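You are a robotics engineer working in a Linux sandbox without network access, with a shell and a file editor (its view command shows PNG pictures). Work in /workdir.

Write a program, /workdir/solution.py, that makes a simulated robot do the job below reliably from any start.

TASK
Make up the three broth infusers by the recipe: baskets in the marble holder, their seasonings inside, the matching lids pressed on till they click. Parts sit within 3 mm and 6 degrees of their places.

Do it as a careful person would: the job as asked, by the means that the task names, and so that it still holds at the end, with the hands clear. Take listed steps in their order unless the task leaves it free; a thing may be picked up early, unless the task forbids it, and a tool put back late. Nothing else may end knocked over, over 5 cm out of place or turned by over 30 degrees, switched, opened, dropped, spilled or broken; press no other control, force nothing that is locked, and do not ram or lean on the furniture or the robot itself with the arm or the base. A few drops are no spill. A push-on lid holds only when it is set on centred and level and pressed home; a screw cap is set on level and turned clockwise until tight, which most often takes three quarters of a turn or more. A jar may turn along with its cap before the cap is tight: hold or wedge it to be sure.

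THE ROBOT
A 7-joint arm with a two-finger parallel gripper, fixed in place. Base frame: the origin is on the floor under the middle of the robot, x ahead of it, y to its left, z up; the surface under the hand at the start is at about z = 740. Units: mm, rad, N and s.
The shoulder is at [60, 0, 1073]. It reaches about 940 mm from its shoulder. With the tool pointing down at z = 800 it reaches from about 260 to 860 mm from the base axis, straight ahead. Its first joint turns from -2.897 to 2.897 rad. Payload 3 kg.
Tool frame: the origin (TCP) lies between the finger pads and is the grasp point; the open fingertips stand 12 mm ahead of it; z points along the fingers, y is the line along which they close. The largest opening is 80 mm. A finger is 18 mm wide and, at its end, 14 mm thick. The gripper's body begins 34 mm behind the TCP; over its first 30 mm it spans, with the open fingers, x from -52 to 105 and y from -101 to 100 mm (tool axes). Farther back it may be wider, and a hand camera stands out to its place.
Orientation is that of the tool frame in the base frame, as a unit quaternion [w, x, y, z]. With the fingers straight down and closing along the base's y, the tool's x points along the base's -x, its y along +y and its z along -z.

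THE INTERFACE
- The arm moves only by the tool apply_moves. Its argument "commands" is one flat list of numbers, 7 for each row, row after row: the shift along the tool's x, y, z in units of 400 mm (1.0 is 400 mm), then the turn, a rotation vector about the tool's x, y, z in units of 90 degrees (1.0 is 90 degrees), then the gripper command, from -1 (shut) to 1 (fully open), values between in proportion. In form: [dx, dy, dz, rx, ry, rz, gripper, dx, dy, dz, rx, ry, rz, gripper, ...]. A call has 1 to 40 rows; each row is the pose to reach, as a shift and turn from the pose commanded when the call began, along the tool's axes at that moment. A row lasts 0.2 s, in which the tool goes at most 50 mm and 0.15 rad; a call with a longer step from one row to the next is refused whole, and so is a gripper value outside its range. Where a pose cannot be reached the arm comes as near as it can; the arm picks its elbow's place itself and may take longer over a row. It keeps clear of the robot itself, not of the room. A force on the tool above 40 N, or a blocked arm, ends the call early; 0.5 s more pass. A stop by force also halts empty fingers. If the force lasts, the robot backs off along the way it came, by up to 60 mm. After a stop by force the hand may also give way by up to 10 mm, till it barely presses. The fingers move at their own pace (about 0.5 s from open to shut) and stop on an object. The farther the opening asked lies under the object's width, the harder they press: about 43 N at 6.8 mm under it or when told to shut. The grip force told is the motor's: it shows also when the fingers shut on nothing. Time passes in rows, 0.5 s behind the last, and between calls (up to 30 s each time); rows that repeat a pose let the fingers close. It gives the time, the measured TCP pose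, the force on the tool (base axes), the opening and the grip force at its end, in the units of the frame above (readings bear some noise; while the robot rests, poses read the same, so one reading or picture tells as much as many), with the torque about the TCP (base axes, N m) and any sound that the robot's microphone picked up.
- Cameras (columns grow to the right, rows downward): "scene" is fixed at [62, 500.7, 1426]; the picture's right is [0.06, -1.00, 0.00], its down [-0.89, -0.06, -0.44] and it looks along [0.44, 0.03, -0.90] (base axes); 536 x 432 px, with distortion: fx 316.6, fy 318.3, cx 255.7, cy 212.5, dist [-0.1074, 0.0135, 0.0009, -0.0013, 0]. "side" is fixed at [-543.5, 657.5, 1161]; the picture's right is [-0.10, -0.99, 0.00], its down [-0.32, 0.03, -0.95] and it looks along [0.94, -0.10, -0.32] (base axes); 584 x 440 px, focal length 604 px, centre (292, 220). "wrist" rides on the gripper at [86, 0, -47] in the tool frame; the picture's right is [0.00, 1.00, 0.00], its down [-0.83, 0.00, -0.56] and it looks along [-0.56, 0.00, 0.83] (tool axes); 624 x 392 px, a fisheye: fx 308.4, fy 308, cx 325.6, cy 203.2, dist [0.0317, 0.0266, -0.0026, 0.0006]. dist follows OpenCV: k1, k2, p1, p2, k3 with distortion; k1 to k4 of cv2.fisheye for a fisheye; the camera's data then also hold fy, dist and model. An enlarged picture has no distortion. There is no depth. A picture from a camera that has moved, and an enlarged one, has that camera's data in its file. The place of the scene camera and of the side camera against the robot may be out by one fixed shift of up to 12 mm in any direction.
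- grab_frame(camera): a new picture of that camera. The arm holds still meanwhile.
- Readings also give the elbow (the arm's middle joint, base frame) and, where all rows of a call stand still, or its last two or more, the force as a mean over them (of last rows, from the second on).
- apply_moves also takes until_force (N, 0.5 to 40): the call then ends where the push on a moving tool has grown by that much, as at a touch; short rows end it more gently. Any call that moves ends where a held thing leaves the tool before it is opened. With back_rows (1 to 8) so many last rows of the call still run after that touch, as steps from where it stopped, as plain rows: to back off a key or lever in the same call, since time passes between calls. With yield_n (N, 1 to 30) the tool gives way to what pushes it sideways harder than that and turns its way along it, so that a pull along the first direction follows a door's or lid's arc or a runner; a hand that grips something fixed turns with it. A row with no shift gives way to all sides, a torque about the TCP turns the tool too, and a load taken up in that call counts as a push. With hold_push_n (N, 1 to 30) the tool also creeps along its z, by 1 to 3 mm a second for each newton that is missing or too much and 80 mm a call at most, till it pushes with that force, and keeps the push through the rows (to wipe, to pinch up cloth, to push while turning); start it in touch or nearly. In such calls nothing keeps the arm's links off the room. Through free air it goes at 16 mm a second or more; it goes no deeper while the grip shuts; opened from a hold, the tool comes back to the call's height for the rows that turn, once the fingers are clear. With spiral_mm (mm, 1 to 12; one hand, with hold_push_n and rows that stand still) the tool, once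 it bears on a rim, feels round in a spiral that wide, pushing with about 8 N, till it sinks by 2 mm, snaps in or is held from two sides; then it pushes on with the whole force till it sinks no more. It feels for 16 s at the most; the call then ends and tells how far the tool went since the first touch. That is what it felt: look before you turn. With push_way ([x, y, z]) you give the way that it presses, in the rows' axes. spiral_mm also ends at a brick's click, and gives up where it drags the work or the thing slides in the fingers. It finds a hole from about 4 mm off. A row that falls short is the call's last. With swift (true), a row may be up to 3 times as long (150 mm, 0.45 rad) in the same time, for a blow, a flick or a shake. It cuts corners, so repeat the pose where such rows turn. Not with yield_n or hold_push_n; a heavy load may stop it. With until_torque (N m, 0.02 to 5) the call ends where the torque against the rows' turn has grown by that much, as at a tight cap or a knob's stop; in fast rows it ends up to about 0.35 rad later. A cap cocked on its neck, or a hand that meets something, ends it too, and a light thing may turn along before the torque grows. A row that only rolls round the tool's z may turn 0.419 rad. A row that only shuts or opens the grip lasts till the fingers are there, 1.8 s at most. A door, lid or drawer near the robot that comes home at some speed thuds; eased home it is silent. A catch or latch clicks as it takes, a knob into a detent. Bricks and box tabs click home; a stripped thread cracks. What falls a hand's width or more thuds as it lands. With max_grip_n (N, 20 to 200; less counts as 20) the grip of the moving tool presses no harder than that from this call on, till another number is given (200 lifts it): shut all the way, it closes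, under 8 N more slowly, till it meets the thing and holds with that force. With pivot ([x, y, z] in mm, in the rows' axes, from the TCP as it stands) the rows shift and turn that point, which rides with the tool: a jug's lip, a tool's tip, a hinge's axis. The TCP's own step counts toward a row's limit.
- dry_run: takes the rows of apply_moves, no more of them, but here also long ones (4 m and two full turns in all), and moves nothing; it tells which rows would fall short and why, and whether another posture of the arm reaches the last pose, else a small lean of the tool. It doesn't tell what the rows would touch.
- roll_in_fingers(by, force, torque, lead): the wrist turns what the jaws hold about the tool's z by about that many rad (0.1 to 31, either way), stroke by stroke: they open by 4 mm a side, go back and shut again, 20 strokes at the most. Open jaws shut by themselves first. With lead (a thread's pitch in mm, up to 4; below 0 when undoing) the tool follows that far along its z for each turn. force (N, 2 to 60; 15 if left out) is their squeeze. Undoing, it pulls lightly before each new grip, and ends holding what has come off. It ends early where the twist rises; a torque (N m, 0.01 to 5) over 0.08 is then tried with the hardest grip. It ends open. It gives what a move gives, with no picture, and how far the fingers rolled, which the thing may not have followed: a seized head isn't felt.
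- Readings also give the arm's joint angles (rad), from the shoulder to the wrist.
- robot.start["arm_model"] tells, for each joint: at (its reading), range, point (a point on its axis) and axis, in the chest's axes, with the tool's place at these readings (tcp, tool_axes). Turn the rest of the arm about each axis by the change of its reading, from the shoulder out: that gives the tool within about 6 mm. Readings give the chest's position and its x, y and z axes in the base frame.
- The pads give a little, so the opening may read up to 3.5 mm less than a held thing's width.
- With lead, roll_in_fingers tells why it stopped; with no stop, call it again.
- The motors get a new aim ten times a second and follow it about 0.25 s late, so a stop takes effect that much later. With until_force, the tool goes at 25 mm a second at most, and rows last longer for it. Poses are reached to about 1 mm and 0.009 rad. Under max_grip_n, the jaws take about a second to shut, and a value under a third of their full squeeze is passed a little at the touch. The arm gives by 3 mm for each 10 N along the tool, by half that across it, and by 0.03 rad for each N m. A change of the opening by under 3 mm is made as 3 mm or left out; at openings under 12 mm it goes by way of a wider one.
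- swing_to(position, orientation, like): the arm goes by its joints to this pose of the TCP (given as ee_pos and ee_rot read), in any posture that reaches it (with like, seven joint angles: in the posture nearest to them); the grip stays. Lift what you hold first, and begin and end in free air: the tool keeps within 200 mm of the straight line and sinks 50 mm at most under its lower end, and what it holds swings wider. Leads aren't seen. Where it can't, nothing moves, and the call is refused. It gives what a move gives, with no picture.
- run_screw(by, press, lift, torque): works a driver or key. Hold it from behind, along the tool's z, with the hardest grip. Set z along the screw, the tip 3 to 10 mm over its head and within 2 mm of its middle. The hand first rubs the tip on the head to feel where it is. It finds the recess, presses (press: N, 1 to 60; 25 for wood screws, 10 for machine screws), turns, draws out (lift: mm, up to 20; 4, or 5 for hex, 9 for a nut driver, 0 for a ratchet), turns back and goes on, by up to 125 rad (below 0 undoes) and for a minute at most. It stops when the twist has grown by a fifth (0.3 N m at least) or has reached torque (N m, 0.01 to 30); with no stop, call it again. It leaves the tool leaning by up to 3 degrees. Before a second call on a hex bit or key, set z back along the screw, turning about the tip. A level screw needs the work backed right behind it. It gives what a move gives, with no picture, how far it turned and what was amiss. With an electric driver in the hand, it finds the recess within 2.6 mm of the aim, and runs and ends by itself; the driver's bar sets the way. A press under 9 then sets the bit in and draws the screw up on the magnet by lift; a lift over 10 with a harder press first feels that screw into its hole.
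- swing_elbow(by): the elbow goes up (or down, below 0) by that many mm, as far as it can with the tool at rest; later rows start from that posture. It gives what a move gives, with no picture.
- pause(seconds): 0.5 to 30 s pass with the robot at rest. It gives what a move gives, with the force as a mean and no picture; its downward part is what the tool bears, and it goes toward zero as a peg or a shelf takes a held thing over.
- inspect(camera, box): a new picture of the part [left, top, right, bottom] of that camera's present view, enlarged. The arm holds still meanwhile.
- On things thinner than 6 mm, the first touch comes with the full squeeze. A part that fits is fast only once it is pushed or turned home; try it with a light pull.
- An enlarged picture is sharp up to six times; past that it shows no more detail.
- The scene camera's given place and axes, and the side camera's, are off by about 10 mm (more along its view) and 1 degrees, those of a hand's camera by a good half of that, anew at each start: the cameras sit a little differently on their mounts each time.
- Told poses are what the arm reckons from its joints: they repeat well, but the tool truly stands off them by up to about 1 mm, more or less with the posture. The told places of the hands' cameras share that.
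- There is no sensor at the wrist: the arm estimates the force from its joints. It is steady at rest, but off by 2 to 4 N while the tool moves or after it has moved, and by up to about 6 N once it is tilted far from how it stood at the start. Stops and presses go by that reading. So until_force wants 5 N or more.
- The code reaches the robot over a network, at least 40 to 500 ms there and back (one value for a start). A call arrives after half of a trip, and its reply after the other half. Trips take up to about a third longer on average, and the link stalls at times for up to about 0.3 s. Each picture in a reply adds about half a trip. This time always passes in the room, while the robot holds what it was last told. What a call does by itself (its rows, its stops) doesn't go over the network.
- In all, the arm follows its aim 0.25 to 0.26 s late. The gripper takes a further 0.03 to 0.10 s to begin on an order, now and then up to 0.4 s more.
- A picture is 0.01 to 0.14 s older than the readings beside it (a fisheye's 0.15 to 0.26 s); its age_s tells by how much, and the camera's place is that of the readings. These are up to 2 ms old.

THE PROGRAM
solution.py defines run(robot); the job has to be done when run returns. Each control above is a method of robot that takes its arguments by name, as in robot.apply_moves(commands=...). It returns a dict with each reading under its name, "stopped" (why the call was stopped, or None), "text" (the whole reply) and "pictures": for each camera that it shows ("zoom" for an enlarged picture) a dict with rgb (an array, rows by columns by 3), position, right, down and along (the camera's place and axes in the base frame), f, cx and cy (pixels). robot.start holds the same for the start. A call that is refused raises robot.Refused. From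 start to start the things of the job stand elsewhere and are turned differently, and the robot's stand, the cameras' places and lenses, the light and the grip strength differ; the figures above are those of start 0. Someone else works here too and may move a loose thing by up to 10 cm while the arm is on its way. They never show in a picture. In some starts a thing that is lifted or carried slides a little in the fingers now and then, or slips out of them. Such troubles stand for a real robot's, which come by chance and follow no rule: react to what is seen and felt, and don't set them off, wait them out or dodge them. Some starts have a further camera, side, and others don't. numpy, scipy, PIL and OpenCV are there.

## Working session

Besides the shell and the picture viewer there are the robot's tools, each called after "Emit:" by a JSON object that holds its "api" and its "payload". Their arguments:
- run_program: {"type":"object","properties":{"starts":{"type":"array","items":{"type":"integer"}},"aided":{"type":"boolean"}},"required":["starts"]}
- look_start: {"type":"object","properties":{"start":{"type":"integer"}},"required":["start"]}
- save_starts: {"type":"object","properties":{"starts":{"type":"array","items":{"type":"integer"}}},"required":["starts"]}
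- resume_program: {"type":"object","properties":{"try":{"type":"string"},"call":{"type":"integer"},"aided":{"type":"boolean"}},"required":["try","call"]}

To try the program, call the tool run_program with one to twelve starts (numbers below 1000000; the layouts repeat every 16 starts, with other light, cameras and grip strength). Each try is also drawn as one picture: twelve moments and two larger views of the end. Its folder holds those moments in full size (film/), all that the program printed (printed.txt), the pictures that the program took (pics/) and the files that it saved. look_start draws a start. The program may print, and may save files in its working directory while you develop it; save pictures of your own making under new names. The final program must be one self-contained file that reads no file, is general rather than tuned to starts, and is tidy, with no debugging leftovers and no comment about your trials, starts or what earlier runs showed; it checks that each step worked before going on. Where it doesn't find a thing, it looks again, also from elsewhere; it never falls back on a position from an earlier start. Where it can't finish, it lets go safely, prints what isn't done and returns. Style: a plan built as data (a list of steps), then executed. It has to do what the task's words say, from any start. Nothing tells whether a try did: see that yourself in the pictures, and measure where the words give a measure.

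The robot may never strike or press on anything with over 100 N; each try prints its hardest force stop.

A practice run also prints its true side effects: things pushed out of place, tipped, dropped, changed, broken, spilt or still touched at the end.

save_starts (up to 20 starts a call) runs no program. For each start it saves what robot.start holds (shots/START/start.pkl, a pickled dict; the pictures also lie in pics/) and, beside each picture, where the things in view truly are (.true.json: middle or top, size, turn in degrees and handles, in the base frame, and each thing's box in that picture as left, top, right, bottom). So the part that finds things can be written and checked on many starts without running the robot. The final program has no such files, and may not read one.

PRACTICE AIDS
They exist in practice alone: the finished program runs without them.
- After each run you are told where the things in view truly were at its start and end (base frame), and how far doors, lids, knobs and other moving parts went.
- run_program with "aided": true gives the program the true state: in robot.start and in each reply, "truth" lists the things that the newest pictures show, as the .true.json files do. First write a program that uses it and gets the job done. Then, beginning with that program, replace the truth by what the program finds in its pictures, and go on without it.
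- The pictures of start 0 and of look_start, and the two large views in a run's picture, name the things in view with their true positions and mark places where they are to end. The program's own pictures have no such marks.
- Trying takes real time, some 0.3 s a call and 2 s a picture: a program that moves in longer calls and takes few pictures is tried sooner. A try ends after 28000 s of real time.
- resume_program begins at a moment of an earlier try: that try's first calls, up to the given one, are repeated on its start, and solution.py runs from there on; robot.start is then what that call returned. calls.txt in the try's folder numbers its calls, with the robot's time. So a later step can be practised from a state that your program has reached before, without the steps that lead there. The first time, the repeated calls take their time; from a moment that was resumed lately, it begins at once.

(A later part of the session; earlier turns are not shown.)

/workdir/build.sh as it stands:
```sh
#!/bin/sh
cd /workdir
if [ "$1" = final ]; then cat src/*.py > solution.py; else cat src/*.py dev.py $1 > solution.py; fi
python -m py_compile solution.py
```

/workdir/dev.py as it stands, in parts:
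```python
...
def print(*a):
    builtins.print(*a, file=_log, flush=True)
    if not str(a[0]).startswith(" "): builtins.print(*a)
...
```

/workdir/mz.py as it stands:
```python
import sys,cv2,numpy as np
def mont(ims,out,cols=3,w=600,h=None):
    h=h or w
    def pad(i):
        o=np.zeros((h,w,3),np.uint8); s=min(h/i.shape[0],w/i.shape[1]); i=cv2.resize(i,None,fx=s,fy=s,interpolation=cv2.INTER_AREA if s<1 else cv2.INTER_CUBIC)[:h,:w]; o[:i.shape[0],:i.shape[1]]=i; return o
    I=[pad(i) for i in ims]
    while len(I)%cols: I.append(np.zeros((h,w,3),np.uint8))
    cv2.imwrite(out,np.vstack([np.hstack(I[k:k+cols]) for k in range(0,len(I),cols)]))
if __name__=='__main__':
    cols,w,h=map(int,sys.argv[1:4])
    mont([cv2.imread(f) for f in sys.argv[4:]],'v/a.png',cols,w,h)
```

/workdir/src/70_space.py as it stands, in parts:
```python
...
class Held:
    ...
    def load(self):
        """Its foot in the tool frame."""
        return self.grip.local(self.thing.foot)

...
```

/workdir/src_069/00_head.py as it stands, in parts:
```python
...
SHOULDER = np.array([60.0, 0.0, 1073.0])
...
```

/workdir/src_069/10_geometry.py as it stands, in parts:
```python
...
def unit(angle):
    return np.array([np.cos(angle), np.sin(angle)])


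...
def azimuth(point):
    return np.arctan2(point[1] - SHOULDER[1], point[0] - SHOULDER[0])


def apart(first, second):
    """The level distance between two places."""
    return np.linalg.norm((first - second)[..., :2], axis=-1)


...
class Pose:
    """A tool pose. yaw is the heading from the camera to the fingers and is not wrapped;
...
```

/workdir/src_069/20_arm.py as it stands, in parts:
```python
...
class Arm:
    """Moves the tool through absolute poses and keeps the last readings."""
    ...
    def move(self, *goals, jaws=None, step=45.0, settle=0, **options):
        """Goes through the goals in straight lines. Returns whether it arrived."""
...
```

Emit:
{"api": "run_program", "payload": {"starts": [200,201,202,203,204,205,206,207,208,209,210,211]}}

```text
start 200: the program ran to its end; ended at 598 s after 341 calls; force stops 0; side effects: none; picture: runs/069_start200/film.png
truly, at the start (base frame, mm): yellow infuser basket middle [584.0, 434.0, 767.0], turned -51.0 degrees; bouillon cube middle [212.0, 840.0, 759.0], turned -59.0 degrees; ginger chunk middle [217.0, 756.0, 760.0], turned -46.0 degrees; lime chunk middle [223.0, 671.0, 761.0], turned -33.0 degrees; spring onion chunk middle [93.0, 705.0, 760.0], turned -20.0 degrees; red infuser basket middle [695.0, 565.0, 767.0], turned -41.0 degrees; bouillon cube middle [257.0, 800.0, 759.0], turned -57.0 degrees; small peeled clove middle [133.0, 750.0, 760.0], turned -44.0 degrees; lemongrass chunk middle [183.0, 626.0, 759.0], turned -31.0 degrees; red cherry pepper middle [262.0, 716.0, 760.0], turned -18.0 degrees; green infuser basket middle [369.0, 379.0, 767.0], turned -49.0 degrees; bouillon cube middle [302.0, 761.0, 759.0], turned -55.0 degrees; carrot chunk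 middle [178.0, 710.0, 759.0], turned -42.0 degrees; mushroom cap middle [138.0, 665.0, 760.0], turned -29.0 degrees; small shallot middle [172.0, 795.0, 760.0], turned -66.0 degrees; yellow infuser lid middle [756.0, 434.0, 755.0], turned -14.0 degrees
truly, at the end (base frame, mm): yellow infuser basket middle [370.0, 656.0, 777.0], turned -51.0 degrees; bouillon cube middle [381.0, 656.0, 761.0], turned -54.0 degrees; ginger chunk middle [373.0, 663.0, 777.0], turned -145.0 degrees; lime chunk middle [368.0, 671.0, 759.0], turned 23.0 degrees; spring onion chunk middle [366.0, 640.0, 764.0], turned -28.0 degrees; red infuser basket middle [436.0, 592.0, 777.0], turned -67.0 degrees; bouillon cube middle [449.0, 591.0, 761.0], turned -52.0 degrees; small peeled clove middle [444.0, 607.0, 763.0], turned 68.0 degrees; lemongrass chunk middle [422.0, 601.0, 762.0], turned 56.0 degrees; red cherry pepper middle [437.0, 578.0, 763.0], turned 13.0 degrees; green infuser basket middle [501.0, 526.0, 777.0], turned 99.0 degrees; bouillon cube middle [513.0, 526.0, 761.0], turned -131.0 degrees; carrot chunk middle [500.0, 540.0, 766.0], turned -63.0 degrees; mushroom cap middle [487.0, 526.0, 762.0], turned -29.0 degrees; small shallot middle [506.0, 511.0, 763.0], turned 157.0 degrees; yellow infuser lid middle [370.0, 656.0, 813.0], turned -18.0 degrees
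Could not seat the basket of the green infuser: stopped in row 1: the held thing left the tool; the commanded pose is now the measured one.
Could not add the cube of the yellow infuser: stopped in row 1: the held thing left the tool; the commanded pose is now the measured one.
Could not press the lid of the red infuser: stopped in row 4: the held thing left the tool; the commanded pose is now the measured one.

start 201: the program ran to its end; ended at 559 s after 282 calls; force stops 0; side effects: none; picture: runs/069_start201/film.png
truly, at the start (base frame, mm): yellow infuser basket middle [580.0, 448.0, 767.0], turned -51.0 degrees; bouillon cube middle [204.0, 835.0, 759.0], turned -64.0 degrees; ginger chunk middle [203.0, 750.0, 760.0], turned -51.0 degrees; lime chunk middle [202.0, 665.0, 761.0], turned -38.0 degrees; spring onion chunk middle [75.0, 709.0, 760.0], turned -25.0 degrees; red infuser basket middle [623.0, 592.0, 767.0], turned -17.0 degrees; bouillon cube middle [246.0, 792.0, 759.0], turned -62.0 degrees; small peeled clove middle [118.0, 751.0, 760.0], turned -49.0 degrees; lemongrass chunk middle [159.0, 623.0, 759.0], turned -36.0 degrees; red cherry pepper middle [245.0, 707.0, 760.0], turned -23.0 degrees; green infuser basket middle [447.0, 313.0, 767.0], turned -10.0 degrees; bouillon cube middle [288.0, 749.0, 759.0], turned -60.0 degrees; carrot chunk middle [160.0, 708.0, 759.0], turned -47.0 degrees; mushroom cap middle [117.0, 666.0, 760.0], turned -34.0 degrees; small shallot middle [161.0, 793.0, 760.0], turned -71.0 degrees; yellow infuser lid middle [714.0, 466.0, 755.0], turned -74.0 degrees
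truly, at the end (base frame, mm): yellow infuser basket middle [371.0, 657.0, 777.0], turned -81.0 degrees; bouillon cube middle [387.0, 660.0, 761.0], turned 179.0 degrees; ginger chunk middle [370.0, 659.0, 770.0], turned -127.0 degrees; lime chunk middle [368.0, 671.0, 759.0], turned 3.0 degrees; spring onion chunk middle [364.0, 640.0, 765.0], turned -29.0 degrees; red infuser basket middle [435.0, 591.0, 777.0], turned -16.0 degrees; bouillon cube middle [436.0, 603.0, 761.0], turned -159.0 degrees; small peeled clove middle [450.0, 589.0, 762.0], turned -141.0 degrees; lemongrass chunk middle [418.0, 583.0, 764.0], turned -57.0 degrees; red cherry pepper middle [434.0, 577.0, 762.0], turned 40.0 degrees; green infuser basket middle [501.0, 526.0, 777.0], turned -10.0 degrees; bouillon cube middle [508.0, 528.0, 761.0], turned -79.0 degrees; carrot chunk middle [503.0, 540.0, 774.0], turned -44.0 degrees; mushroom cap middle [489.0, 526.0, 762.0], turned -34.0 degrees; small shallot middle [506.0, 509.0, 763.0], turned -165.0 degrees; yellow infuser lid middle [371.0, 657.0, 813.0], turned -74.0 degrees

start 202: the program ran to its end; ended at 643 s after 284 calls; force stops 0; side effects: none; picture: runs/069_start202/film.png
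truly, at the start (base frame, mm): yellow infuser basket middle [581.0, 457.0, 767.0], turned -50.0 degrees; bouillon cube middle [182.0, 838.0, 759.0], turned -59.0 degrees; ginger chunk middle [187.0, 753.0, 760.0], turned -46.0 degrees; lime chunk middle [192.0, 668.0, 761.0], turned -33.0 degrees; spring onion chunk middle [63.0, 702.0, 760.0], turned -20.0 degrees; red infuser basket middle [668.0, 590.0, 767.0], turned -25.0 degrees; bouillon cube middle [227.0, 798.0, 759.0], turned -57.0 degrees; small peeled clove middle [102.0, 747.0, 760.0], turned -44.0 degrees; lemongrass chunk middle [153.0, 623.0, 759.0], turned -31.0 degrees; red cherry pepper middle [232.0, 713.0, 760.0], turned -18.0 degrees; green infuser basket middle [406.0, 433.0, 767.0], turned -16.0 degrees; bouillon cube middle [272.0, 758.0, 759.0], turned -55.0 degrees; carrot chunk middle [147.0, 708.0, 759.0], turned -42.0 degrees; mushroom cap middle [108.0, 663.0, 760.0], turned -29.0 degrees; small shallot middle [142.0, 793.0, 760.0], turned -66.0 degrees; yellow infuser lid middle [712.0, 432.0, 755.0], turned -57.0 degrees
truly, at the end (base frame, mm): yellow infuser basket middle [371.0, 657.0, 777.0], turned -49.0 degrees; bouillon cube middle [426.0, 579.0, 761.0], turned -12.0 degrees; ginger chunk middle [379.0, 672.0, 766.0], turned -9.0 degrees; lime chunk middle [361.0, 664.0, 759.0], turned 62.0 degrees; spring onion chunk middle [365.0, 640.0, 764.0], turned -53.0 degrees; red infuser basket middle [436.0, 592.0, 777.0], turned -25.0 degrees; bouillon cube middle [384.0, 655.0, 761.0], turned -53.0 degrees; small peeled clove middle [430.0, 610.0, 772.0], turned 46.0 degrees; lemongrass chunk middle [423.0, 597.0, 762.0], turned 8.0 degrees; red cherry pepper middle [443.0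, 605.0, 762.0], turned -95.0 degrees; green infuser basket middle [501.0, 527.0, 777.0], turned -17.0 degrees; bouillon cube middle [516.0, 528.0, 761.0], turned -62.0 degrees; carrot chunk middle [502.0, 541.0, 774.0], turned -48.0 degrees; mushroom cap middle [483.0, 531.0, 764.0], turned 122.0 degrees; small shallot middle [500.0, 517.0, 762.0], turned -136.0 degrees; yellow infuser lid middle [371.0, 657.0, 813.0], turned -57.0 degrees

start 203: the program ran to its end; ended at 599 s after 299 calls; force stops 0; side effects: none; picture: runs/069_start203/film.png
truly, at the start (base frame, mm): yellow infuser basket middle [575.0, 439.0, 767.0], turned -27.0 degrees; bouillon cube middle [130.0, 827.0, 759.0], turned -46.0 degrees; ginger chunk middle [155.0, 746.0, 760.0], turned -33.0 degrees; lime chunk middle [180.0, 665.0, 761.0], turned -20.0 degrees; spring onion chunk middle [45.0, 668.0, 760.0], turned -7.0 degrees; red infuser basket middle [673.0, 613.0, 767.0], turned -27.0 degrees; bouillon cube middle [183.0, 799.0, 759.0], turned -44.0 degrees; small peeled clove middle [74.0, 721.0, 760.0], turned -31.0 degrees; lemongrass chunk middle [151.0, 612.0, 759.0], turned -18.0 degrees; red cherry pepper middle [208.0, 718.0, 760.0], turned -5.0 degrees; green infuser basket middle [430.0, 389.0, 767.0], turned -28.0 degrees; bouillon cube middle [236.0, 770.0, 759.0], turned -42.0 degrees; carrot chunk middle [127.0, 693.0, 759.0], turned -29.0 degrees; mushroom cap middle [98.0, 640.0, 760.0], turned -16.0 degrees; small shallot middle [102.0, 774.0, 760.0], turned -53.0 degrees; yellow infuser lid middle [749.0, 475.0, 755.0], turned -29.0 degrees
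truly, at the end (base frame, mm): yellow infuser basket middle [371.0, 656.0, 777.0], turned -12.0 degrees; bouillon cube middle [383.0, 651.0, 761.0], turned -61.0 degrees; ginger chunk middle [366.0, 671.0, 775.0], turned -134.0 degrees; lime chunk middle [371.0, 667.0, 759.0], turned 20.0 degrees; spring onion chunk middle [361.0, 641.0, 764.0], turned -69.0 degrees; red infuser basket middle [436.0, 592.0, 777.0], turned -132.0 degrees; bouillon cube middle [448.0, 589.0, 761.0], turned -48.0 degrees; small peeled clove middle [433.0, 611.0, 765.0], turned 172.0 degrees; lemongrass chunk middle [424.0, 594.0, 762.0], turned 13.0 degrees; red cherry pepper middle [427.0, 577.0, 764.0], turned -131.0 degrees; green infuser basket middle [501.0, 527.0, 777.0], turned -27.0 degrees; bouillon cube middle [512.0, 529.0, 761.0], turned -42.0 degrees; carrot chunk middle [494.0, 540.0, 764.0], turned 47.0 degrees; mushroom cap middle [486.0, 521.0, 762.0], turned -17.0 degrees; small shallot middle [505.0, 509.0, 763.0], turned -172.0 degrees; yellow infuser lid middle [371.0, 656.0, 813.0], turned -29.0 degrees
Could not press the lid of the red infuser: stopped in row 10: the held thing left the tool; the commanded pose is now the measured one.

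start 204: the program ran to its end; ended at 525 s after 276 calls; force stops 0; side effects: none; picture: runs/069_start204/film.png
truly, at the start (base frame, mm): yellow infuser basket middle [566.0, 451.0, 767.0], turned -43.0 degrees; bouillon cube middle [163.0, 839.0, 759.0], turned -59.0 degrees; ginger chunk middle [169.0, 755.0, 760.0], turned -46.0 degrees; lime chunk middle [176.0, 670.0, 761.0], turned -33.0 degrees; spring onion chunk middle [46.0, 703.0, 760.0], turned -20.0 degrees; red infuser basket middle [703.0, 563.0, 767.0], turned -51.0 degrees; bouillon cube middle [209.0, 800.0, 759.0], turned -57.0 degrees; small peeled clove middle [85.0, 748.0, 760.0], turned -44.0 degrees; lemongrass chunk middle [137.0, 624.0, 759.0], turned -31.0 degrees; red cherry pepper middle [215.0, 715.0, 760.0], turned -18.0 degrees; green infuser basket middle [458.0, 362.0, 767.0], turned -62.0 degrees; bouillon cube middle [254.0, 761.0, 759.0], turned -55.0 degrees; carrot chunk middle [130.0, 709.0, 759.0], turned -42.0 degrees; mushroom cap middle [91.0, 663.0, 760.0], turned -29.0 degrees; small shallot middle [124.0, 793.0, 760.0], turned -66.0 degrees; yellow infuser lid middle [763.0, 468.0, 755.0], turned -12.0 degrees
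truly, at the end (base frame, mm): yellow infuser basket middle [370.0, 657.0, 777.0], turned -44.0 degrees; bouillon cube middle [381.0, 655.0, 761.0], turned -134.0 degrees; ginger chunk middle [354.0, 652.0, 764.0], turned -171.0 degrees; lime chunk middle [366.0, 670.0, 759.0], turned -4.0 degrees; spring onion chunk middle [364.0, 639.0, 764.0], turned -44.0 degrees; red infuser basket middle [436.0, 592.0, 777.0], turned -81.0 degrees; bouillon cube middle [446.0, 592.0, 761.0], turned -53.0 degrees; small peeled clove middle [451.0, 582.0, 775.0], turned -136.0 degrees; lemongrass chunk middle [429.0, 606.0, 765.0], turned -4.0 degrees; red cherry pepper middle [419.0, 585.0, 762.0], turned 147.0 degrees; green infuser basket middle [500.0, 526.0, 777.0], turned -63.0 degrees; bouillon cube middle [512.0, 526.0, 761.0], turned -57.0 degrees; carrot chunk middle [502.0, 540.0, 774.0], turned -39.0 degrees; mushroom cap middle [491.0, 530.0, 762.0], turned -7.0 degrees; small shallot middle [498.0, 512.0, 762.0], turned -139.0 degrees; yellow infuser lid middle [370.0, 657.0, 813.0], turned -12.0 degrees

start 205: the program ran to its end; ended at 718 s after 322 calls; force stops 0; side effects: none; picture: runs/069_start205/film.png
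truly, at the start (base frame, mm): yellow infuser basket middle [568.0, 440.0, 767.0], turned -42.0 degrees; bouillon cube middle [226.0, 854.0, 759.0], turned -78.0 degrees; ginger chunk middle [205.0, 772.0, 760.0], turned -65.0 degrees; lime chunk middle [183.0, 690.0, 761.0], turned -52.0 degrees; spring onion chunk middle [71.0, 763.0, 760.0], turned -39.0 degrees; red infuser basket middle [637.0, 488.0, 767.0], turned -52.0 degrees; bouillon cube middle [256.0, 802.0, 759.0], turned -76.0 degrees; small peeled clove middle [123.0, 793.0, 760.0], turned -63.0 degrees; lemongrass chunk middle [131.0, 659.0, 759.0], turned -50.0 degrees; red cherry pepper middle [235.0, 720.0, 760.0], turned -37.0 degrees; green infuser basket middle [527.0, 373.0, 767.0], turned -44.0 degrees; bouillon cube middle [287.0, 750.0, 759.0], turned -74.0 degrees; carrot chunk middle [153.0, 741.0, 759.0], turned -61.0 degrees; mushroom cap middle [101.0, 711.0, 760.0], turned -48.0 degrees; small shallot middle [174.0, 823.0, 760.0], turned -85.0 degrees; yellow infuser lid middle [741.0, 555.0, 755.0], turned -65.0 degrees
truly, at the end (base frame, mm): yellow infuser basket middle [371.0, 657.0, 777.0], turned -45.0 degrees; bouillon cube middle [386.0, 657.0, 761.0], turned -146.0 degrees; ginger chunk middle [353.0, 660.0, 766.0], turned -100.0 degrees; lime chunk middle [370.0, 671.0, 760.0], turned 57.0 degrees; spring onion chunk middle [363.0, 641.0, 764.0], turned -48.0 degrees; red infuser basket middle [436.0, 592.0, 777.0], turned -51.0 degrees; bouillon cube middle [449.0, 588.0, 761.0], turned -51.0 degrees; small peeled clove middle [423.0, 598.0, 761.0], turned -33.0 degrees; lemongrass chunk middle [443.0, 604.0, 766.0], turned 39.0 degrees; red cherry pepper middle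 [420.0, 582.0, 761.0], turned 131.0 degrees; green infuser basket middle [500.0, 527.0, 777.0], turned -42.0 degrees; bouillon cube middle [512.0, 527.0, 761.0], turned -62.0 degrees; carrot chunk middle [496.0, 541.0, 764.0], turned -142.0 degrees; mushroom cap middle [498.0, 511.0, 766.0], turned -19.0 degrees; small shallot middle [485.0, 526.0, 762.0], turned -31.0 degrees; yellow infuser lid middle [371.0, 657.0, 813.0], turned -159.0 degrees
Could not seat the basket of the yellow infuser: stopped in row 4: the held thing left the tool; the commanded pose is now the measured one.
Could not press the lid of the red infuser: stopped in row 4: the held thing left the tool; the commanded pose is now the measured one.
Could not press the lid of the yellow infuser: stopped in row 16: the held thing left the tool; the commanded pose is now the measured one.

start 206: the program ran to its end; ended at 607 s after 311 calls; force stops 0; side effects: none; picture: runs/069_start206/film.png
truly, at the start (base frame, mm): yellow infuser basket middle [728.0, -88.0, 767.0], turned -110.0 degrees; bouillon cube middle [769.0, 481.0, 759.0], turned -111.0 degrees; ginger chunk middle [706.0, 424.0, 760.0], turned -98.0 degrees; lime chunk middle [643.0, 367.0, 761.0], turned -85.0 degrees; spring onion chunk middle [589.0, 490.0, 760.0], turned -72.0 degrees; red infuser basket middle [814.0, -97.0, 767.0], turned -87.0 degrees; bouillon cube middle [766.0, 421.0, 759.0], turned -109.0 degrees; small peeled clove middle [649.0, 487.0, 760.0], turned -96.0 degrees; lemongrass chunk middle [583.0, 371.0, 759.0], turned -83.0 degrees; red cherry pepper middle [702.0, 364.0, 760.0], turned -70.0 degrees; green infuser basket middle [526.0, -6.0, 767.0], turned -100.0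 degrees; bouillon cube middle [762.0, 361.0, 759.0], turned -107.0 degrees; carrot chunk middle [646.0, 427.0, 759.0], turned -94.0 degrees; mushroom cap middle [586.0, 431.0, 760.0], turned -81.0 degrees; small shallot middle [709.0, 484.0, 760.0], turned -118.0 degrees; yellow infuser lid middle [905.0, -110.0, 755.0], turned -82.0 degrees
truly, at the end (base frame, mm): yellow infuser basket middle [726.0, 201.0, 777.0], turned -107.0 degrees; bouillon cube middle [735.0, 187.0, 761.0], turned -65.0 degrees; ginger chunk middle [727.0, 202.0, 769.0], turned -176.0 degrees; lime chunk middle [734.0, 213.0, 759.0], turned -34.0 degrees; spring onion chunk middle [710.0, 193.0, 765.0], turned -96.0 degrees; red infuser basket middle [727.0, 110.0, 777.0], turned -86.0 degrees; bouillon cube middle [733.0, 99.0, 761.0], turned -156.0 degrees; small peeled clove middle [745.0, 113.0, 766.0], turned 122.0 degrees; lemongrass chunk middle [727.0, 113.0, 767.0], turned 28.0 degrees; red cherry pepper middle [718.0, 125.0, 761.0], turned 5.0 degrees; green infuser basket middle [727.0, 18.0, 777.0], turned -100.0 degrees; bouillon cube middle [732.0, 10.0, 761.0], turned -97.0 degrees; carrot chunk middle [735.0, 24.0, 777.0], turned -92.0 degrees; mushroom cap middle [734.0, 32.0, 762.0], turned -48.0 degrees; small shallot middle [708.0, 20.0, 761.0], turned -92.0 degrees; yellow infuser lid middle [726.0, 201.0, 813.0], turned 12.0 degrees
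Could not seat the basket of the yellow infuser: stopped in row 4: the held thing left the tool; the commanded pose is now the measured one.
Could not press the lid of the red infuser: stopped in row 4: the held thing left the tool; the commanded pose is now the measured one.

start 207: the program ran to its end; ended at 546 s after 280 calls; force stops 0; side effects: none; picture: runs/069_start207/film.png
truly, at the start (base frame, mm): yellow infuser basket middle [716.0, -92.0, 767.0], turned -78.0 degrees; bouillon cube middle [785.0, 449.0, 759.0], turned -103.0 degrees; ginger chunk middle [730.0, 385.0, 760.0], turned -90.0 degrees; lime chunk middle [675.0, 320.0, 761.0], turned -77.0 degrees; spring onion chunk middle [606.0, 435.0, 760.0], turned -64.0 degrees; red infuser basket middle [864.0, -63.0, 767.0], turned -117.0 degrees; bouillon cube middle [790.0, 389.0, 759.0], turned -101.0 degrees; small peeled clove middle [665.0, 439.0, 760.0], turned -88.0 degrees; lemongrass chunk middle [615.0, 315.0, 759.0], turned -75.0 degrees; red cherry pepper middle [735.0, 325.0, 760.0], turned -62.0 degrees; green infuser basket middle [556.0, -85.0, 767.0], turned -96.0 degrees; bouillon cube middle [795.0, 330.0, 759.0], turned -99.0 degrees; carrot chunk middle [670.0, 380.0, 759.0], turned -86.0 degrees; mushroom cap middle [611.0, 375.0, 760.0], turned -73.0 degrees; small shallot middle [725.0, 444.0, 760.0], turned -110.0 degrees; yellow infuser lid middle [843.0, -212.0, 755.0], turned -67.0 degrees
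truly, at the end (base frame, mm): yellow infuser basket middle [726.0, 202.0, 777.0], turned -78.0 degrees; bouillon cube middle [735.0, 189.0, 761.0], turned -163.0 degrees; ginger chunk middle [735.0, 205.0, 772.0], turned 8.0 degrees; lime chunk middle [729.0, 216.0, 759.0], turned 2.0 degrees; spring onion chunk middle [711.0, 196.0, 764.0], turned -133.0 degrees; red infuser basket middle [726.0, 110.0, 777.0], turned -102.0 degrees; bouillon cube middle [734.0, 103.0, 761.0], turned -98.0 degrees; small peeled clove middle [732.0, 94.0, 776.0], turned 20.0 degrees; lemongrass chunk middle [734.0, 126.0, 765.0], turned -35.0 degrees; red cherry pepper middle [711.0, 116.0, 762.0], turned 111.0 degrees; green infuser basket middle [727.0, 18.0, 777.0], turned -97.0 degrees; bouillon cube middle [731.0, 11.0, 761.0], turned -103.0 degrees; carrot chunk middle [728.0, 32.0, 774.0], turned -83.0 degrees; mushroom cap middle [738.0, 29.0, 763.0], turned -106.0 degrees; small shallot middle [711.0, 28.0, 761.0], turned -147.0 degrees; yellow infuser lid middle [726.0, 202.0, 813.0], turned -67.0 degrees

start 208: the program ran to its end; ended at 541 s after 280 calls; force stops 0; side effects: none; picture: runs/069_start208/film.png
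truly, at the start (base frame, mm): yellow infuser basket middle [595.0, 444.0, 767.0], turned -42.0 degrees; bouillon cube middle [227.0, 835.0, 759.0], turned -78.0 degrees; ginger chunk middle [205.0, 753.0, 760.0], turned -65.0 degrees; lime chunk middle [184.0, 671.0, 761.0], turned -52.0 degrees; spring onion chunk middle [72.0, 744.0, 760.0], turned -39.0 degrees; red infuser basket middle [674.0, 529.0, 767.0], turned -40.0 degrees; bouillon cube middle [257.0, 783.0, 759.0], turned -76.0 degrees; small peeled clove middle [123.0, 774.0, 760.0], turned -63.0 degrees; lemongrass chunk middle [132.0, 641.0, 759.0], turned -50.0 degrees; red cherry pepper middle [236.0, 701.0, 760.0], turned -37.0 degrees; green infuser basket middle [412.0, 410.0, 767.0], turned -74.0 degrees; bouillon cube middle [288.0, 732.0, 759.0], turned -74.0 degrees; carrot chunk middle [154.0, 723.0, 759.0], turned -61.0 degrees; mushroom cap middle [102.0, 692.0, 760.0], turned -48.0 degrees; small shallot middle [175.0, 805.0, 760.0], turned -85.0 degrees; yellow infuser lid middle [761.0, 466.0, 755.0], turned -21.0 degrees
truly, at the end (base frame, mm): yellow infuser basket middle [370.0, 656.0, 777.0], turned -42.0 degrees; bouillon cube middle [381.0, 656.0, 761.0], turned -144.0 degrees; ginger chunk middle [354.0, 661.0, 770.0], turned -107.0 degrees; lime chunk middle [366.0, 670.0, 760.0], turned 67.0 degrees; spring onion chunk middle [358.0, 643.0, 764.0], turned -59.0 degrees; red infuser basket middle [436.0, 591.0, 777.0], turned -41.0 degrees; bouillon cube middle [449.0, 593.0, 761.0], turned -49.0 degrees; small peeled clove middle [442.0, 576.0, 761.0], turned -178.0 degrees; lemongrass chunk middle [433.0, 605.0, 766.0], turned 84.0 degrees; red cherry pepper middle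 [420.0, 584.0, 762.0], turned 139.0 degrees; green infuser basket middle [501.0, 527.0, 777.0], turned -74.0 degrees; bouillon cube middle [513.0, 528.0, 761.0], turned -67.0 degrees; carrot chunk middle [503.0, 541.0, 777.0], turned -62.0 degrees; mushroom cap middle [486.0, 536.0, 764.0], turned 81.0 degrees; small shallot middle [497.0, 519.0, 762.0], turned -122.0 degrees; yellow infuser lid middle [370.0, 656.0, 813.0], turned -21.0 degrees

start 209: the program ran to its end; ended at 594 s after 283 calls; force stops 0; side effects: none; picture: runs/069_start209/film.png
truly, at the start (base frame, mm): yellow infuser basket middle [722.0, -82.0, 767.0], turned -88.0 degrees; bouillon cube middle [768.0, 485.0, 759.0], turned -104.0 degrees; ginger chunk middle [712.0, 422.0, 760.0], turned -91.0 degrees; lime chunk middle [657.0, 358.0, 761.0], turned -78.0 degrees; spring onion chunk middle [589.0, 474.0, 760.0], turned -65.0 degrees; red infuser basket middle [896.0, -90.0, 767.0], turned -75.0 degrees; bouillon cube middle [772.0, 426.0, 759.0], turned -102.0 degrees; small peeled clove middle [649.0, 478.0, 760.0], turned -89.0 degrees; lemongrass chunk middle [596.0, 354.0, 759.0], turned -76.0 degrees; red cherry pepper middle [716.0, 362.0, 760.0], turned -63.0 degrees; green infuser basket middle [545.0, -81.0, 767.0], turned -114.0 degrees; bouillon cube middle [776.0, 366.0, 759.0], turned -100.0 degrees; carrot chunk middle [652.0, 418.0, 759.0], turned -87.0 degrees; mushroom cap middle [593.0, 414.0, 760.0], turned -74.0 degrees; small shallot middle [709.0, 482.0, 760.0], turned -111.0 degrees; yellow infuser lid middle [838.0, -185.0, 755.0], turned -111.0 degrees
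truly, at the end (base frame, mm): yellow infuser basket middle [726.0, 203.0, 777.0], turned -88.0 degrees; bouillon cube middle [734.0, 194.0, 761.0], turned -84.0 degrees; ginger chunk middle [732.0, 206.0, 776.0], turned -168.0 degrees; lime chunk middle [732.0, 215.0, 759.0], turned 17.0 degrees; spring onion chunk middle [710.0, 197.0, 764.0], turned -86.0 degrees; red infuser basket middle [727.0, 111.0, 777.0], turned -120.0 degrees; bouillon cube middle [730.0, 104.0, 761.0], turned -100.0 degrees; small peeled clove middle [742.0, 116.0, 765.0], turned 176.0 degrees; lemongrass chunk middle [723.0, 123.0, 761.0], turned 2.0 degrees; red cherry pepper middle [713.0, 105.0, 764.0], turned -3.0 degrees; green infuser basket middle [726.0, 19.0, 777.0], turned -114.0 degrees; bouillon cube middle [736.0, 11.0, 761.0], turned -112.0 degrees; carrot chunk middle [736.0, 29.0, 765.0], turned -44.0 degrees; mushroom cap middle [716.0, 7.0, 762.0], turned 46.0 degrees; small shallot middle [717.0, 36.0, 762.0], turned -163.0 degrees; yellow infuser lid middle [726.0, 203.0, 813.0], turned -113.0 degrees

start 210: the program ran to its end; ended at 625 s after 309 calls; force stops 0; side effects: none; picture: runs/069_start210/film.png
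truly, at the start (base frame, mm): yellow infuser basket middle [723.0, -107.0, 767.0], turned -96.0 degrees; bouillon cube middle [765.0, 444.0, 759.0], turned -120.0 degrees; ginger chunk middle [694.0, 398.0, 760.0], turned -107.0 degrees; lime chunk middle [623.0, 351.0, 761.0], turned -94.0 degrees; spring onion chunk middle [589.0, 481.0, 760.0], turned -81.0 degrees; red infuser basket middle [917.0, -81.0, 767.0], turned -112.0 degrees; bouillon cube middle [752.0, 385.0, 759.0], turned -118.0 degrees; small peeled clove middle [647.0, 468.0, 760.0], turned -105.0 degrees; lemongrass chunk middle [564.0, 364.0, 759.0], turned -92.0 degrees; red cherry pepper middle [681.0, 339.0, 760.0], turned -79.0 degrees; green infuser basket middle [528.0, -55.0, 767.0], turned -95.0 degrees; bouillon cube middle [740.0, 326.0, 759.0], turned -116.0 degrees; carrot chunk middle [635.0, 410.0, 759.0], turned -103.0 degrees; mushroom cap middle [576.0, 422.0, 760.0], turned -90.0 degrees; small shallot middle [706.0, 456.0, 760.0], turned -127.0 degrees; yellow infuser lid middle [888.0, -169.0, 755.0], turned -87.0 degrees
truly, at the end (base frame, mm): yellow infuser basket middle [726.0, 202.0, 777.0], turned -78.0 degrees; bouillon cube middle [735.0, 196.0, 761.0], turned -171.0 degrees; ginger chunk middle [737.0, 217.0, 763.0], turned 138.0 degrees; lime chunk middle [724.0, 216.0, 763.0], turned -170.0 degrees; spring onion chunk middle [710.0, 194.0, 764.0], turned -76.0 degrees; red infuser basket middle [727.0, 110.0, 777.0], turned -4.0 degrees; bouillon cube middle [736.0, 102.0, 761.0], turned -96.0 degrees; small peeled clove middle [744.0, 118.0, 765.0], turned 47.0 degrees; lemongrass chunk middle [718.0, 119.0, 761.0], turned 175.0 degrees; red cherry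 pepper middle [718.0, 98.0, 763.0], turned -9.0 degrees; green infuser basket middle [727.0, 18.0, 777.0], turned -94.0 degrees; bouillon cube middle [737.0, 11.0, 761.0], turned -116.0 degrees; carrot chunk middle [739.0, 28.0, 776.0], turned -107.0 degrees; mushroom cap middle [733.0, 32.0, 762.0], turned -53.0 degrees; small shallot middle [712.0, 24.0, 763.0], turned -133.0 degrees; yellow infuser lid middle [726.0, 202.0, 813.0], turned -80.0 degrees
Could not seat the basket of the yellow infuser: stopped in row 4: the held thing left the tool; the commanded pose is now the measured one.
Could not seat the basket of the yellow infuser: stopped in row 4: the held thing left the tool; the commanded pose is now the measured one.

start 211: the program ran to its end; ended at 4 s after 3 calls; force stops 0; side effects: none; picture: runs/069_start211/film.png
truly, at the start (base frame, mm): yellow infuser basket middle [578.0, 454.0, 767.0], turned -47.0 degrees; bouillon cube middle [221.0, 836.0, 759.0], turned -69.0 degrees; ginger chunk middle [212.0, 752.0, 760.0], turned -56.0 degrees; lime chunk middle [203.0, 667.0, 761.0], turned -43.0 degrees; spring onion chunk middle [81.0, 723.0, 760.0], turned -30.0 degrees; red infuser basket middle [654.0, 502.0, 767.0], turned -58.0 degrees; bouillon cube middle [259.0, 789.0, 759.0], turned -67.0 degrees; small peeled clove middle [128.0, 761.0, 760.0], turned -54.0 degrees; lemongrass chunk middle [156.0, 630.0, 759.0], turned -41.0 degrees; red cherry pepper middle [249.0, 704.0, 760.0], turned -28.0 degrees; green infuser basket middle [410.0, 317.0, 767.0], turned -21.0 degrees; bouillon cube middle [296.0, 742.0, 759.0], turned -65.0 degrees; carrot chunk middle [165.0, 714.0, 759.0], turned -52.0 degrees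; mushroom cap middle [118.0, 676.0, 760.0], turned -39.0 degrees; small shallot middle [174.0, 798.0, 760.0], turned -76.0 degrees; yellow infuser lid middle [756.0, 464.0, 755.0], turned -26.0 degrees
truly, at the end (base frame, mm): yellow infuser basket middle [578.0, 454.0, 767.0], turned -47.0 degrees; bouillon cube middle [221.0, 836.0, 759.0], turned -69.0 degrees; ginger chunk middle [212.0, 752.0, 760.0], turned -56.0 degrees; lime chunk middle [203.0, 667.0, 761.0], turned -43.0 degrees; spring onion chunk middle [81.0, 723.0, 760.0], turned -30.0 degrees; red infuser basket middle [654.0, 502.0, 767.0], turned -58.0 degrees; bouillon cube middle [259.0, 789.0, 759.0], turned -67.0 degrees; small peeled clove middle [128.0, 761.0, 760.0], turned -54.0 degrees; lemongrass chunk middle [156.0, 630.0, 759.0], turned -41.0 degrees; red cherry pepper middle [249.0, 704.0, 760.0], turned -28.0 degrees; green infuser basket middle [410.0, 317.0, 767.0], turned -21.0 degrees; bouillon cube middle [296.0, 742.0, 759.0], turned -65.0 degrees; carrot chunk middle [165.0, 714.0, 759.0], turned -52.0 degrees; mushroom cap middle [118.0, 676.0, 760.0], turned -39.0 degrees; small shallot middle [174.0, 798.0, 760.0], turned -76.0 degrees; yellow infuser lid middle [756.0, 464.0, 755.0], turned -26.0 degrees
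Stopped: stopped in row 7: the arm was blocked (arm near the robot's body); the commanded pose is now the measured one.
Not done: seat the basket of the green infuser.
Not done: seat the basket of the red infuser.
Not done: seat the basket of the yellow infuser.
Not done: add the cube of the green infuser.
Not done: add the cube of the red infuser.
Not done: add the cube of the yellow infuser.
Not done: add the spring onion of the yellow infuser.
Not done: add the lime of the yellow infuser.
Not done: add the ginger of the yellow infuser.
Not done: add the chilli of the red infuser.
Not done: add the lemongrass of the red infuser.
Not done: add the garlic of the red infuser.
Not done: add the shallot of the green infuser.
Not done: add the mushroom of the green infuser.
Not done: add the carrot of the green infuser.
Not done: press the lid of the green infuser.
Not done: press the lid of the red infuser.
Not done: press the lid of the yellow infuser.
```

```bash
cd /workdir; cat runs/069_start211/calls.txt; for s in 211 115 210 209 208 207 206 205 204 203 202 201 200; do python - <<EOF
import json,glob
j=json.load(open(glob.glob('runs/06[79]_start$s/pics/000_wrist.json')[0])); print($s,[round(x) for x in j['position']],[round(x,2) for x in j['right']],[round(x,2) for x in j['along']])
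EOF
done
```

```text
1 2.0 s apply_moves
2 2.8 s apply_moves
3 3.9 s apply_moves
211 [-203, 440, 1127] [-0.0, 1.0, -0.0] [0.56, 0.0, -0.83]
115 [275, 358, 1141] [-0.0, 1.0, 0.0] [0.56, 0.0, -0.83]
210 [363, -186, 1066] [-0.0, 1.0, 0.0] [0.56, 0.0, -0.83]
209 [346, -156, 1111] [-0.0, 1.0, 0.0] [0.56, 0.0, -0.83]
208 [-120, 409, 1038] [-0.0, 1.0, -0.0] [0.56, -0.0, -0.83]
207 [430, 219, 1035] [0.0, 1.0, 0.0] [0.56, -0.0, -0.83]
206 [322, 262, 1059] [-0.0, 1.0, -0.0] [0.56, -0.0, -0.83]
205 [313, 149, 1038] [-0.0, 1.0, 0.0] [0.56, 0.0, -0.83]
204 [290, 307, 1087] [0.0, 1.0, -0.0] [0.56, -0.0, -0.83]
203 [201, 471, 1042] [-0.0, 1.0, 0.0] [0.56, 0.0, -0.83]
202 [250, 448, 1110] [-0.0, 1.0, -0.0] [0.56, 0.0, -0.83]
201 [340, 233, 1032] [-0.0, 1.0, -0.0] [0.56, -0.0, -0.83]
200 [-103, 504, 1104] [-0.0, 1.0, -0.0] [0.56, -0.0, -0.83]
```

View /workdir/runs/069_start211/film.png

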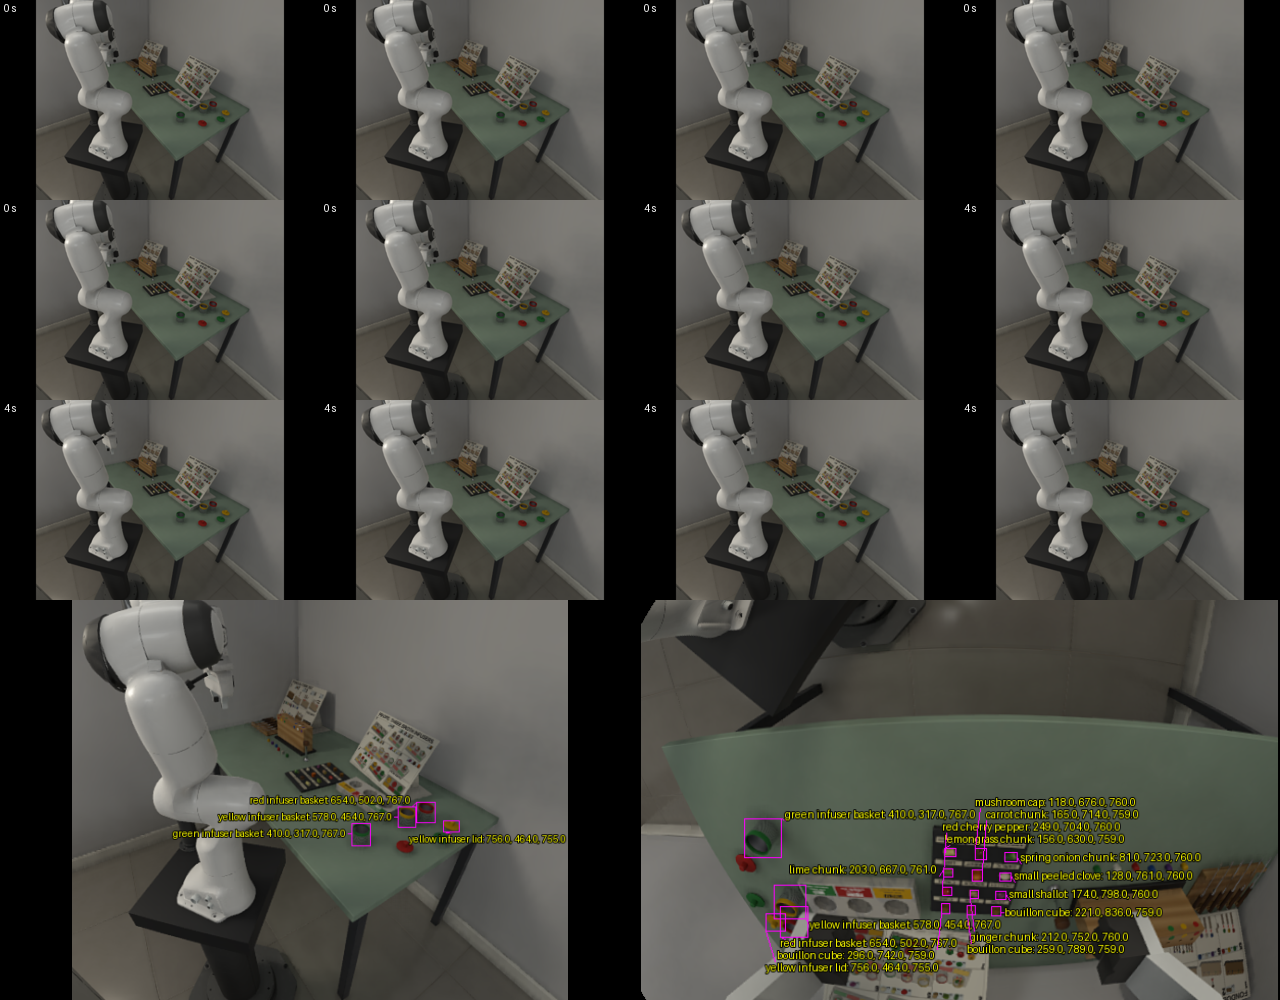

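Emit:
{"api": "save_starts", "payload": {"starts": [211]}}

```text
shots/211: start.pkl, pics/000_scene.true.json, pics/000_wrist.true.json, pics/000_side.true.json
```

```bash
cd /workdir && python - <<'EOF'
from dv import *
for s in [211,0,1,2,3,4,5,6,7,8,9,10,11,12,13,14,15]:
    d=pickle.load(open(f'shots/{s}/start.pkl','rb'))
    print(s,np.round(d['ee_pos']),'az',round(azimuth(d['ee_pos']),2),'r',round(apart(np.array(d['ee_pos']),SHOULDER)),np.round(d['joint angles'],2))
d=pickle.load(open('shots/211/start.pkl','rb'))
print([np.round(j['range'],2).tolist() for j in (d['arm_model']['joints'] if 'joints' in d['arm_model'] else [])], list(d['arm_model']) if isinstance(d['arm_model'],dict) else '')
import glob
rows=[]
for f in glob.glob('runs/*_start*/pics/000_wrist.json'):
    s=int(f.split('start')[1].split('/')[0]); p=np.array(json.load(open(f))['position'])+[85.8,0,-47.6]; rows.append((s,round(azimuth(p),2),round(apart(p,SHOULDER)),round(p[2])))
R=sorted({r[0]:r for r in rows if abs(r[3]-1050)<90}.values(),key=lambda r:-r[1]); print(len(R),R[:10],R[-4:], 'r',min(r[2] for r in R),max(r[2] for r in R))
EOF
```

```text
211 [-117.  440. 1080.] az 1.95 r 474 [ 1.49 -0.25  0.44  2.3   0.12  1.07  1.86]
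0 [ 356.  329. 1067.] az 0.84 r 443 [ 0.84 -0.31  0.    2.42  0.    1.03  0.84]
1 [ 369.   86. 1083.] az 0.27 r 321 [ 0.57 -0.77 -0.26  2.7  -0.2   1.2   0.45]
2 [ 361.  324. 1069.] az 0.82 r 442 [ 0.79 -0.31  0.03  2.41  0.01  1.04  0.81]
3 [ -41.  494. 1032.] az 1.77 r 505 [ 0.63 -0.19  1.12  2.27  0.21  0.97  1.62]
4 [  46.  405. 1020.] az 1.6 r 405 [ 1.13 -0.41  0.47  2.59  0.22  0.93  1.43]
5 [ 160.  408. 1078.] az 1.33 r 420 [ 1.31 -0.39  0.02  2.46  0.01  1.07  1.32]
6 [ 394.  283. 1091.] az 0.7 r 438 [ 0.68 -0.35  0.02  2.39  0.01  1.1   0.7 ]
7 [ 393.  348. 1074.] az 0.81 r 482 [ 0.8  -0.2   0.    2.28  0.    1.05  0.81]
8 [  -3.  546. 1034.] az 1.69 r 549 [ 1.7   0.04 -0.01  2.12  0.    0.98  1.69]
9 [ 105.  486. 1076.] az 1.48 r 488 [ 1.23 -0.18  0.24  2.26  0.05  1.06  1.44]
10 [ 201.  319. 1021.] az 1.15 r 349 [ 1.15 -0.57  0.01  2.76  0.    0.95  1.15]
11 [ 220.  376. 1028.] az 1.17 r 409 [ 1.14 -0.37  0.02  2.58  0.01  0.93  1.16]
12 [429. 284. 992.] az 0.66 r 466 [ 0.65 -0.14  0.    2.45  0.    0.83  0.66]
13 [ 350.  336. 1073.] az 0.86 r 444 [ 0.86 -0.31  0.    2.4   0.    1.05  0.86]
14 [ 343.  442. 1089.] az 1.0 r 525 [ 1.   -0.08  0.    2.12  0.    1.11  1.  ]
15 [ 420.  294. 1019.] az 0.69 r 465 [ 0.68 -0.18  0.    2.42  0.    0.9   0.69]
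[] ['at', 'range', 'point', 'axis', 'slides', 'tcp', 'tool_axes']
78 [(211, np.float64(1.95), 474, 1080), (100, np.float64(1.92), 502, 1084), (20, np.float64(1.87), 424, 1004), (104, np.float64(1.87), 550, 1006), (38, np.float64(1.85), 444, 1040), (39, np.float64(1.84), 465, 1032), (208, np.float64(1.8), 420, 990), (32, np.float64(1.79), 419, 1049), (3, np.float64(1.77), 505, 1032), (200, np.float64(1.72), 510, 1057)] [(46, np.float64(-0.23), 483, 1003), (209, np.float64(-0.4), 403, 1063), (114, np.float64(-0.41), 380, 1050), (210, np.float64(-0.45), 431, 1018)] r 321 550
```

```bash
cd /workdir && cat > x12.py <<'EOF'
# ---- experiment: the first move only
def run(robot):
    arm = Arm(robot); h = azimuth(arm.aim.at); goal = Pose(np.r_[SHOULDER[:2] + 430 * unit(h), 1080], h)
    for k in range(3):
        ok = arm.move(goal, settle=3); r = arm.reply
        builtins.print(ok, np.round(r["ee_pos"]), round(arm.aim.yaw, 2), np.round(arm.aim.lean, 2), np.round(r["joint angles"], 2), np.round(r["elbow"]), np.round(r["wrist_force"]), np.round(r["torque"], 1), r["stopped"])
        if ok: break
        if k == 0: builtins.print(r["text"][:900])
EOF
./build.sh x12.py
```

```text
(no output)
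```

Emit:
{"api": "run_program", "payload": {"starts": [211]}}

```text
start 211: the program ran to its end; ended at 4 s after 3 calls; force stops 0; side effects: none; picture: runs/071_start211/film.png
truly, at the start (base frame, mm): yellow infuser basket middle [578.0, 454.0, 767.0], turned -47.0 degrees; bouillon cube middle [221.0, 836.0, 759.0], turned -69.0 degrees; ginger chunk middle [212.0, 752.0, 760.0], turned -56.0 degrees; lime chunk middle [203.0, 667.0, 761.0], turned -43.0 degrees; spring onion chunk middle [81.0, 723.0, 760.0], turned -30.0 degrees; red infuser basket middle [654.0, 502.0, 767.0], turned -58.0 degrees; bouillon cube middle [259.0, 789.0, 759.0], turned -67.0 degrees; small peeled clove middle [128.0, 761.0, 760.0], turned -54.0 degrees; lemongrass chunk middle [156.0, 630.0, 759.0], turned -41.0 degrees; red cherry pepper middle [249.0, 704.0, 760.0], turned -28.0 degrees; green infuser basket middle [410.0, 317.0, 767.0], turned -21.0 degrees; bouillon cube middle [296.0, 742.0, 759.0], turned -65.0 degrees; carrot chunk middle [165.0, 714.0, 759.0], turned -52.0 degrees; mushroom cap middle [118.0, 676.0, 760.0], turned -39.0 degrees; small shallot middle [174.0, 798.0, 760.0], turned -76.0 degrees; yellow infuser lid middle [756.0, 464.0, 755.0], turned -26.0 degrees
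truly, at the end (base frame, mm): yellow infuser basket middle [578.0, 454.0, 767.0], turned -47.0 degrees; bouillon cube middle [221.0, 836.0, 759.0], turned -69.0 degrees; ginger chunk middle [212.0, 752.0, 760.0], turned -56.0 degrees; lime chunk middle [203.0, 667.0, 761.0], turned -43.0 degrees; spring onion chunk middle [81.0, 723.0, 760.0], turned -30.0 degrees; red infuser basket middle [654.0, 502.0, 767.0], turned -58.0 degrees; bouillon cube middle [259.0, 789.0, 759.0], turned -67.0 degrees; small peeled clove middle [128.0, 761.0, 760.0], turned -54.0 degrees; lemongrass chunk middle [156.0, 630.0, 759.0], turned -41.0 degrees; red cherry pepper middle [249.0, 704.0, 760.0], turned -28.0 degrees; green infuser basket middle [410.0, 317.0, 767.0], turned -21.0 degrees; bouillon cube middle [296.0, 742.0, 759.0], turned -65.0 degrees; carrot chunk middle [165.0, 714.0, 759.0], turned -52.0 degrees; mushroom cap middle [118.0, 676.0, 760.0], turned -39.0 degrees; small shallot middle [174.0, 798.0, 760.0], turned -76.0 degrees; yellow infuser lid middle [756.0, 464.0, 755.0], turned -26.0 degrees
False [-110.  424. 1080.] 0.78 [-0.  0.] [ 1.56 -0.3   0.36  2.35  0.12  1.07  1.07] [  31.  -20. 1398.] [-0.  1.  1.] [-0.1 -0.  -0. ] stopped in row 7: the arm was blocked (arm near the robot's body); the commanded pose is now the measured one
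time: 2.0
ee_pos: [-110.1, 423.9, 1080.0]
ee_rot: [-0.001, -0.382, 0.924, 0.001]
wrist_force: [-0.1, 0.9, 0.7]
torque: [-0.07, -0.05, -0.02]
opening: 80.1
grasp_force: 0.0
joint angles: [1.564, -0.3, 0.363, 2.353, 0.124, 1.072, 1.07]
elbow: [31.0, -19.8, 1398.2]
joints allow a turn about the tool's z of: [0.0, -4.887]
chest position: [-0.0, 0.1, 1072.9]
chest axes: [[1.0, 0.0, 0.0001], [0.0, 1.0, -0.0001], [-0.0001, 0.0001, 1.0]]
stops so far: 1
stopped in row 7: the arm was blocked (arm near the robot's body); the commanded pose is now the measured one
False [-109.  421. 1080.] 0.91 [-0.01  0.  ] [ 1.57 -0.31  0.35  2.36  0.12  1.07  0.95] [  31.  -23. 1398.] [-0.  1.  1.] [-0.  -0.1  0. ] stopped in row 3: the arm was blocked (arm near the robot's body); the commanded pose is now the measured one
False [-109.  421. 1080.] 0.95 [-0.01  0.  ] [ 1.57 -0.31  0.35  2.36  0.13  1.07  0.9 ] [  31.  -23. 1398.] [-2.  0. -0.] [ 0.  -0.2 -0.1] stopped in row 2: the arm was blocked (arm near the robot's body); the commanded pose is now the measured one
```

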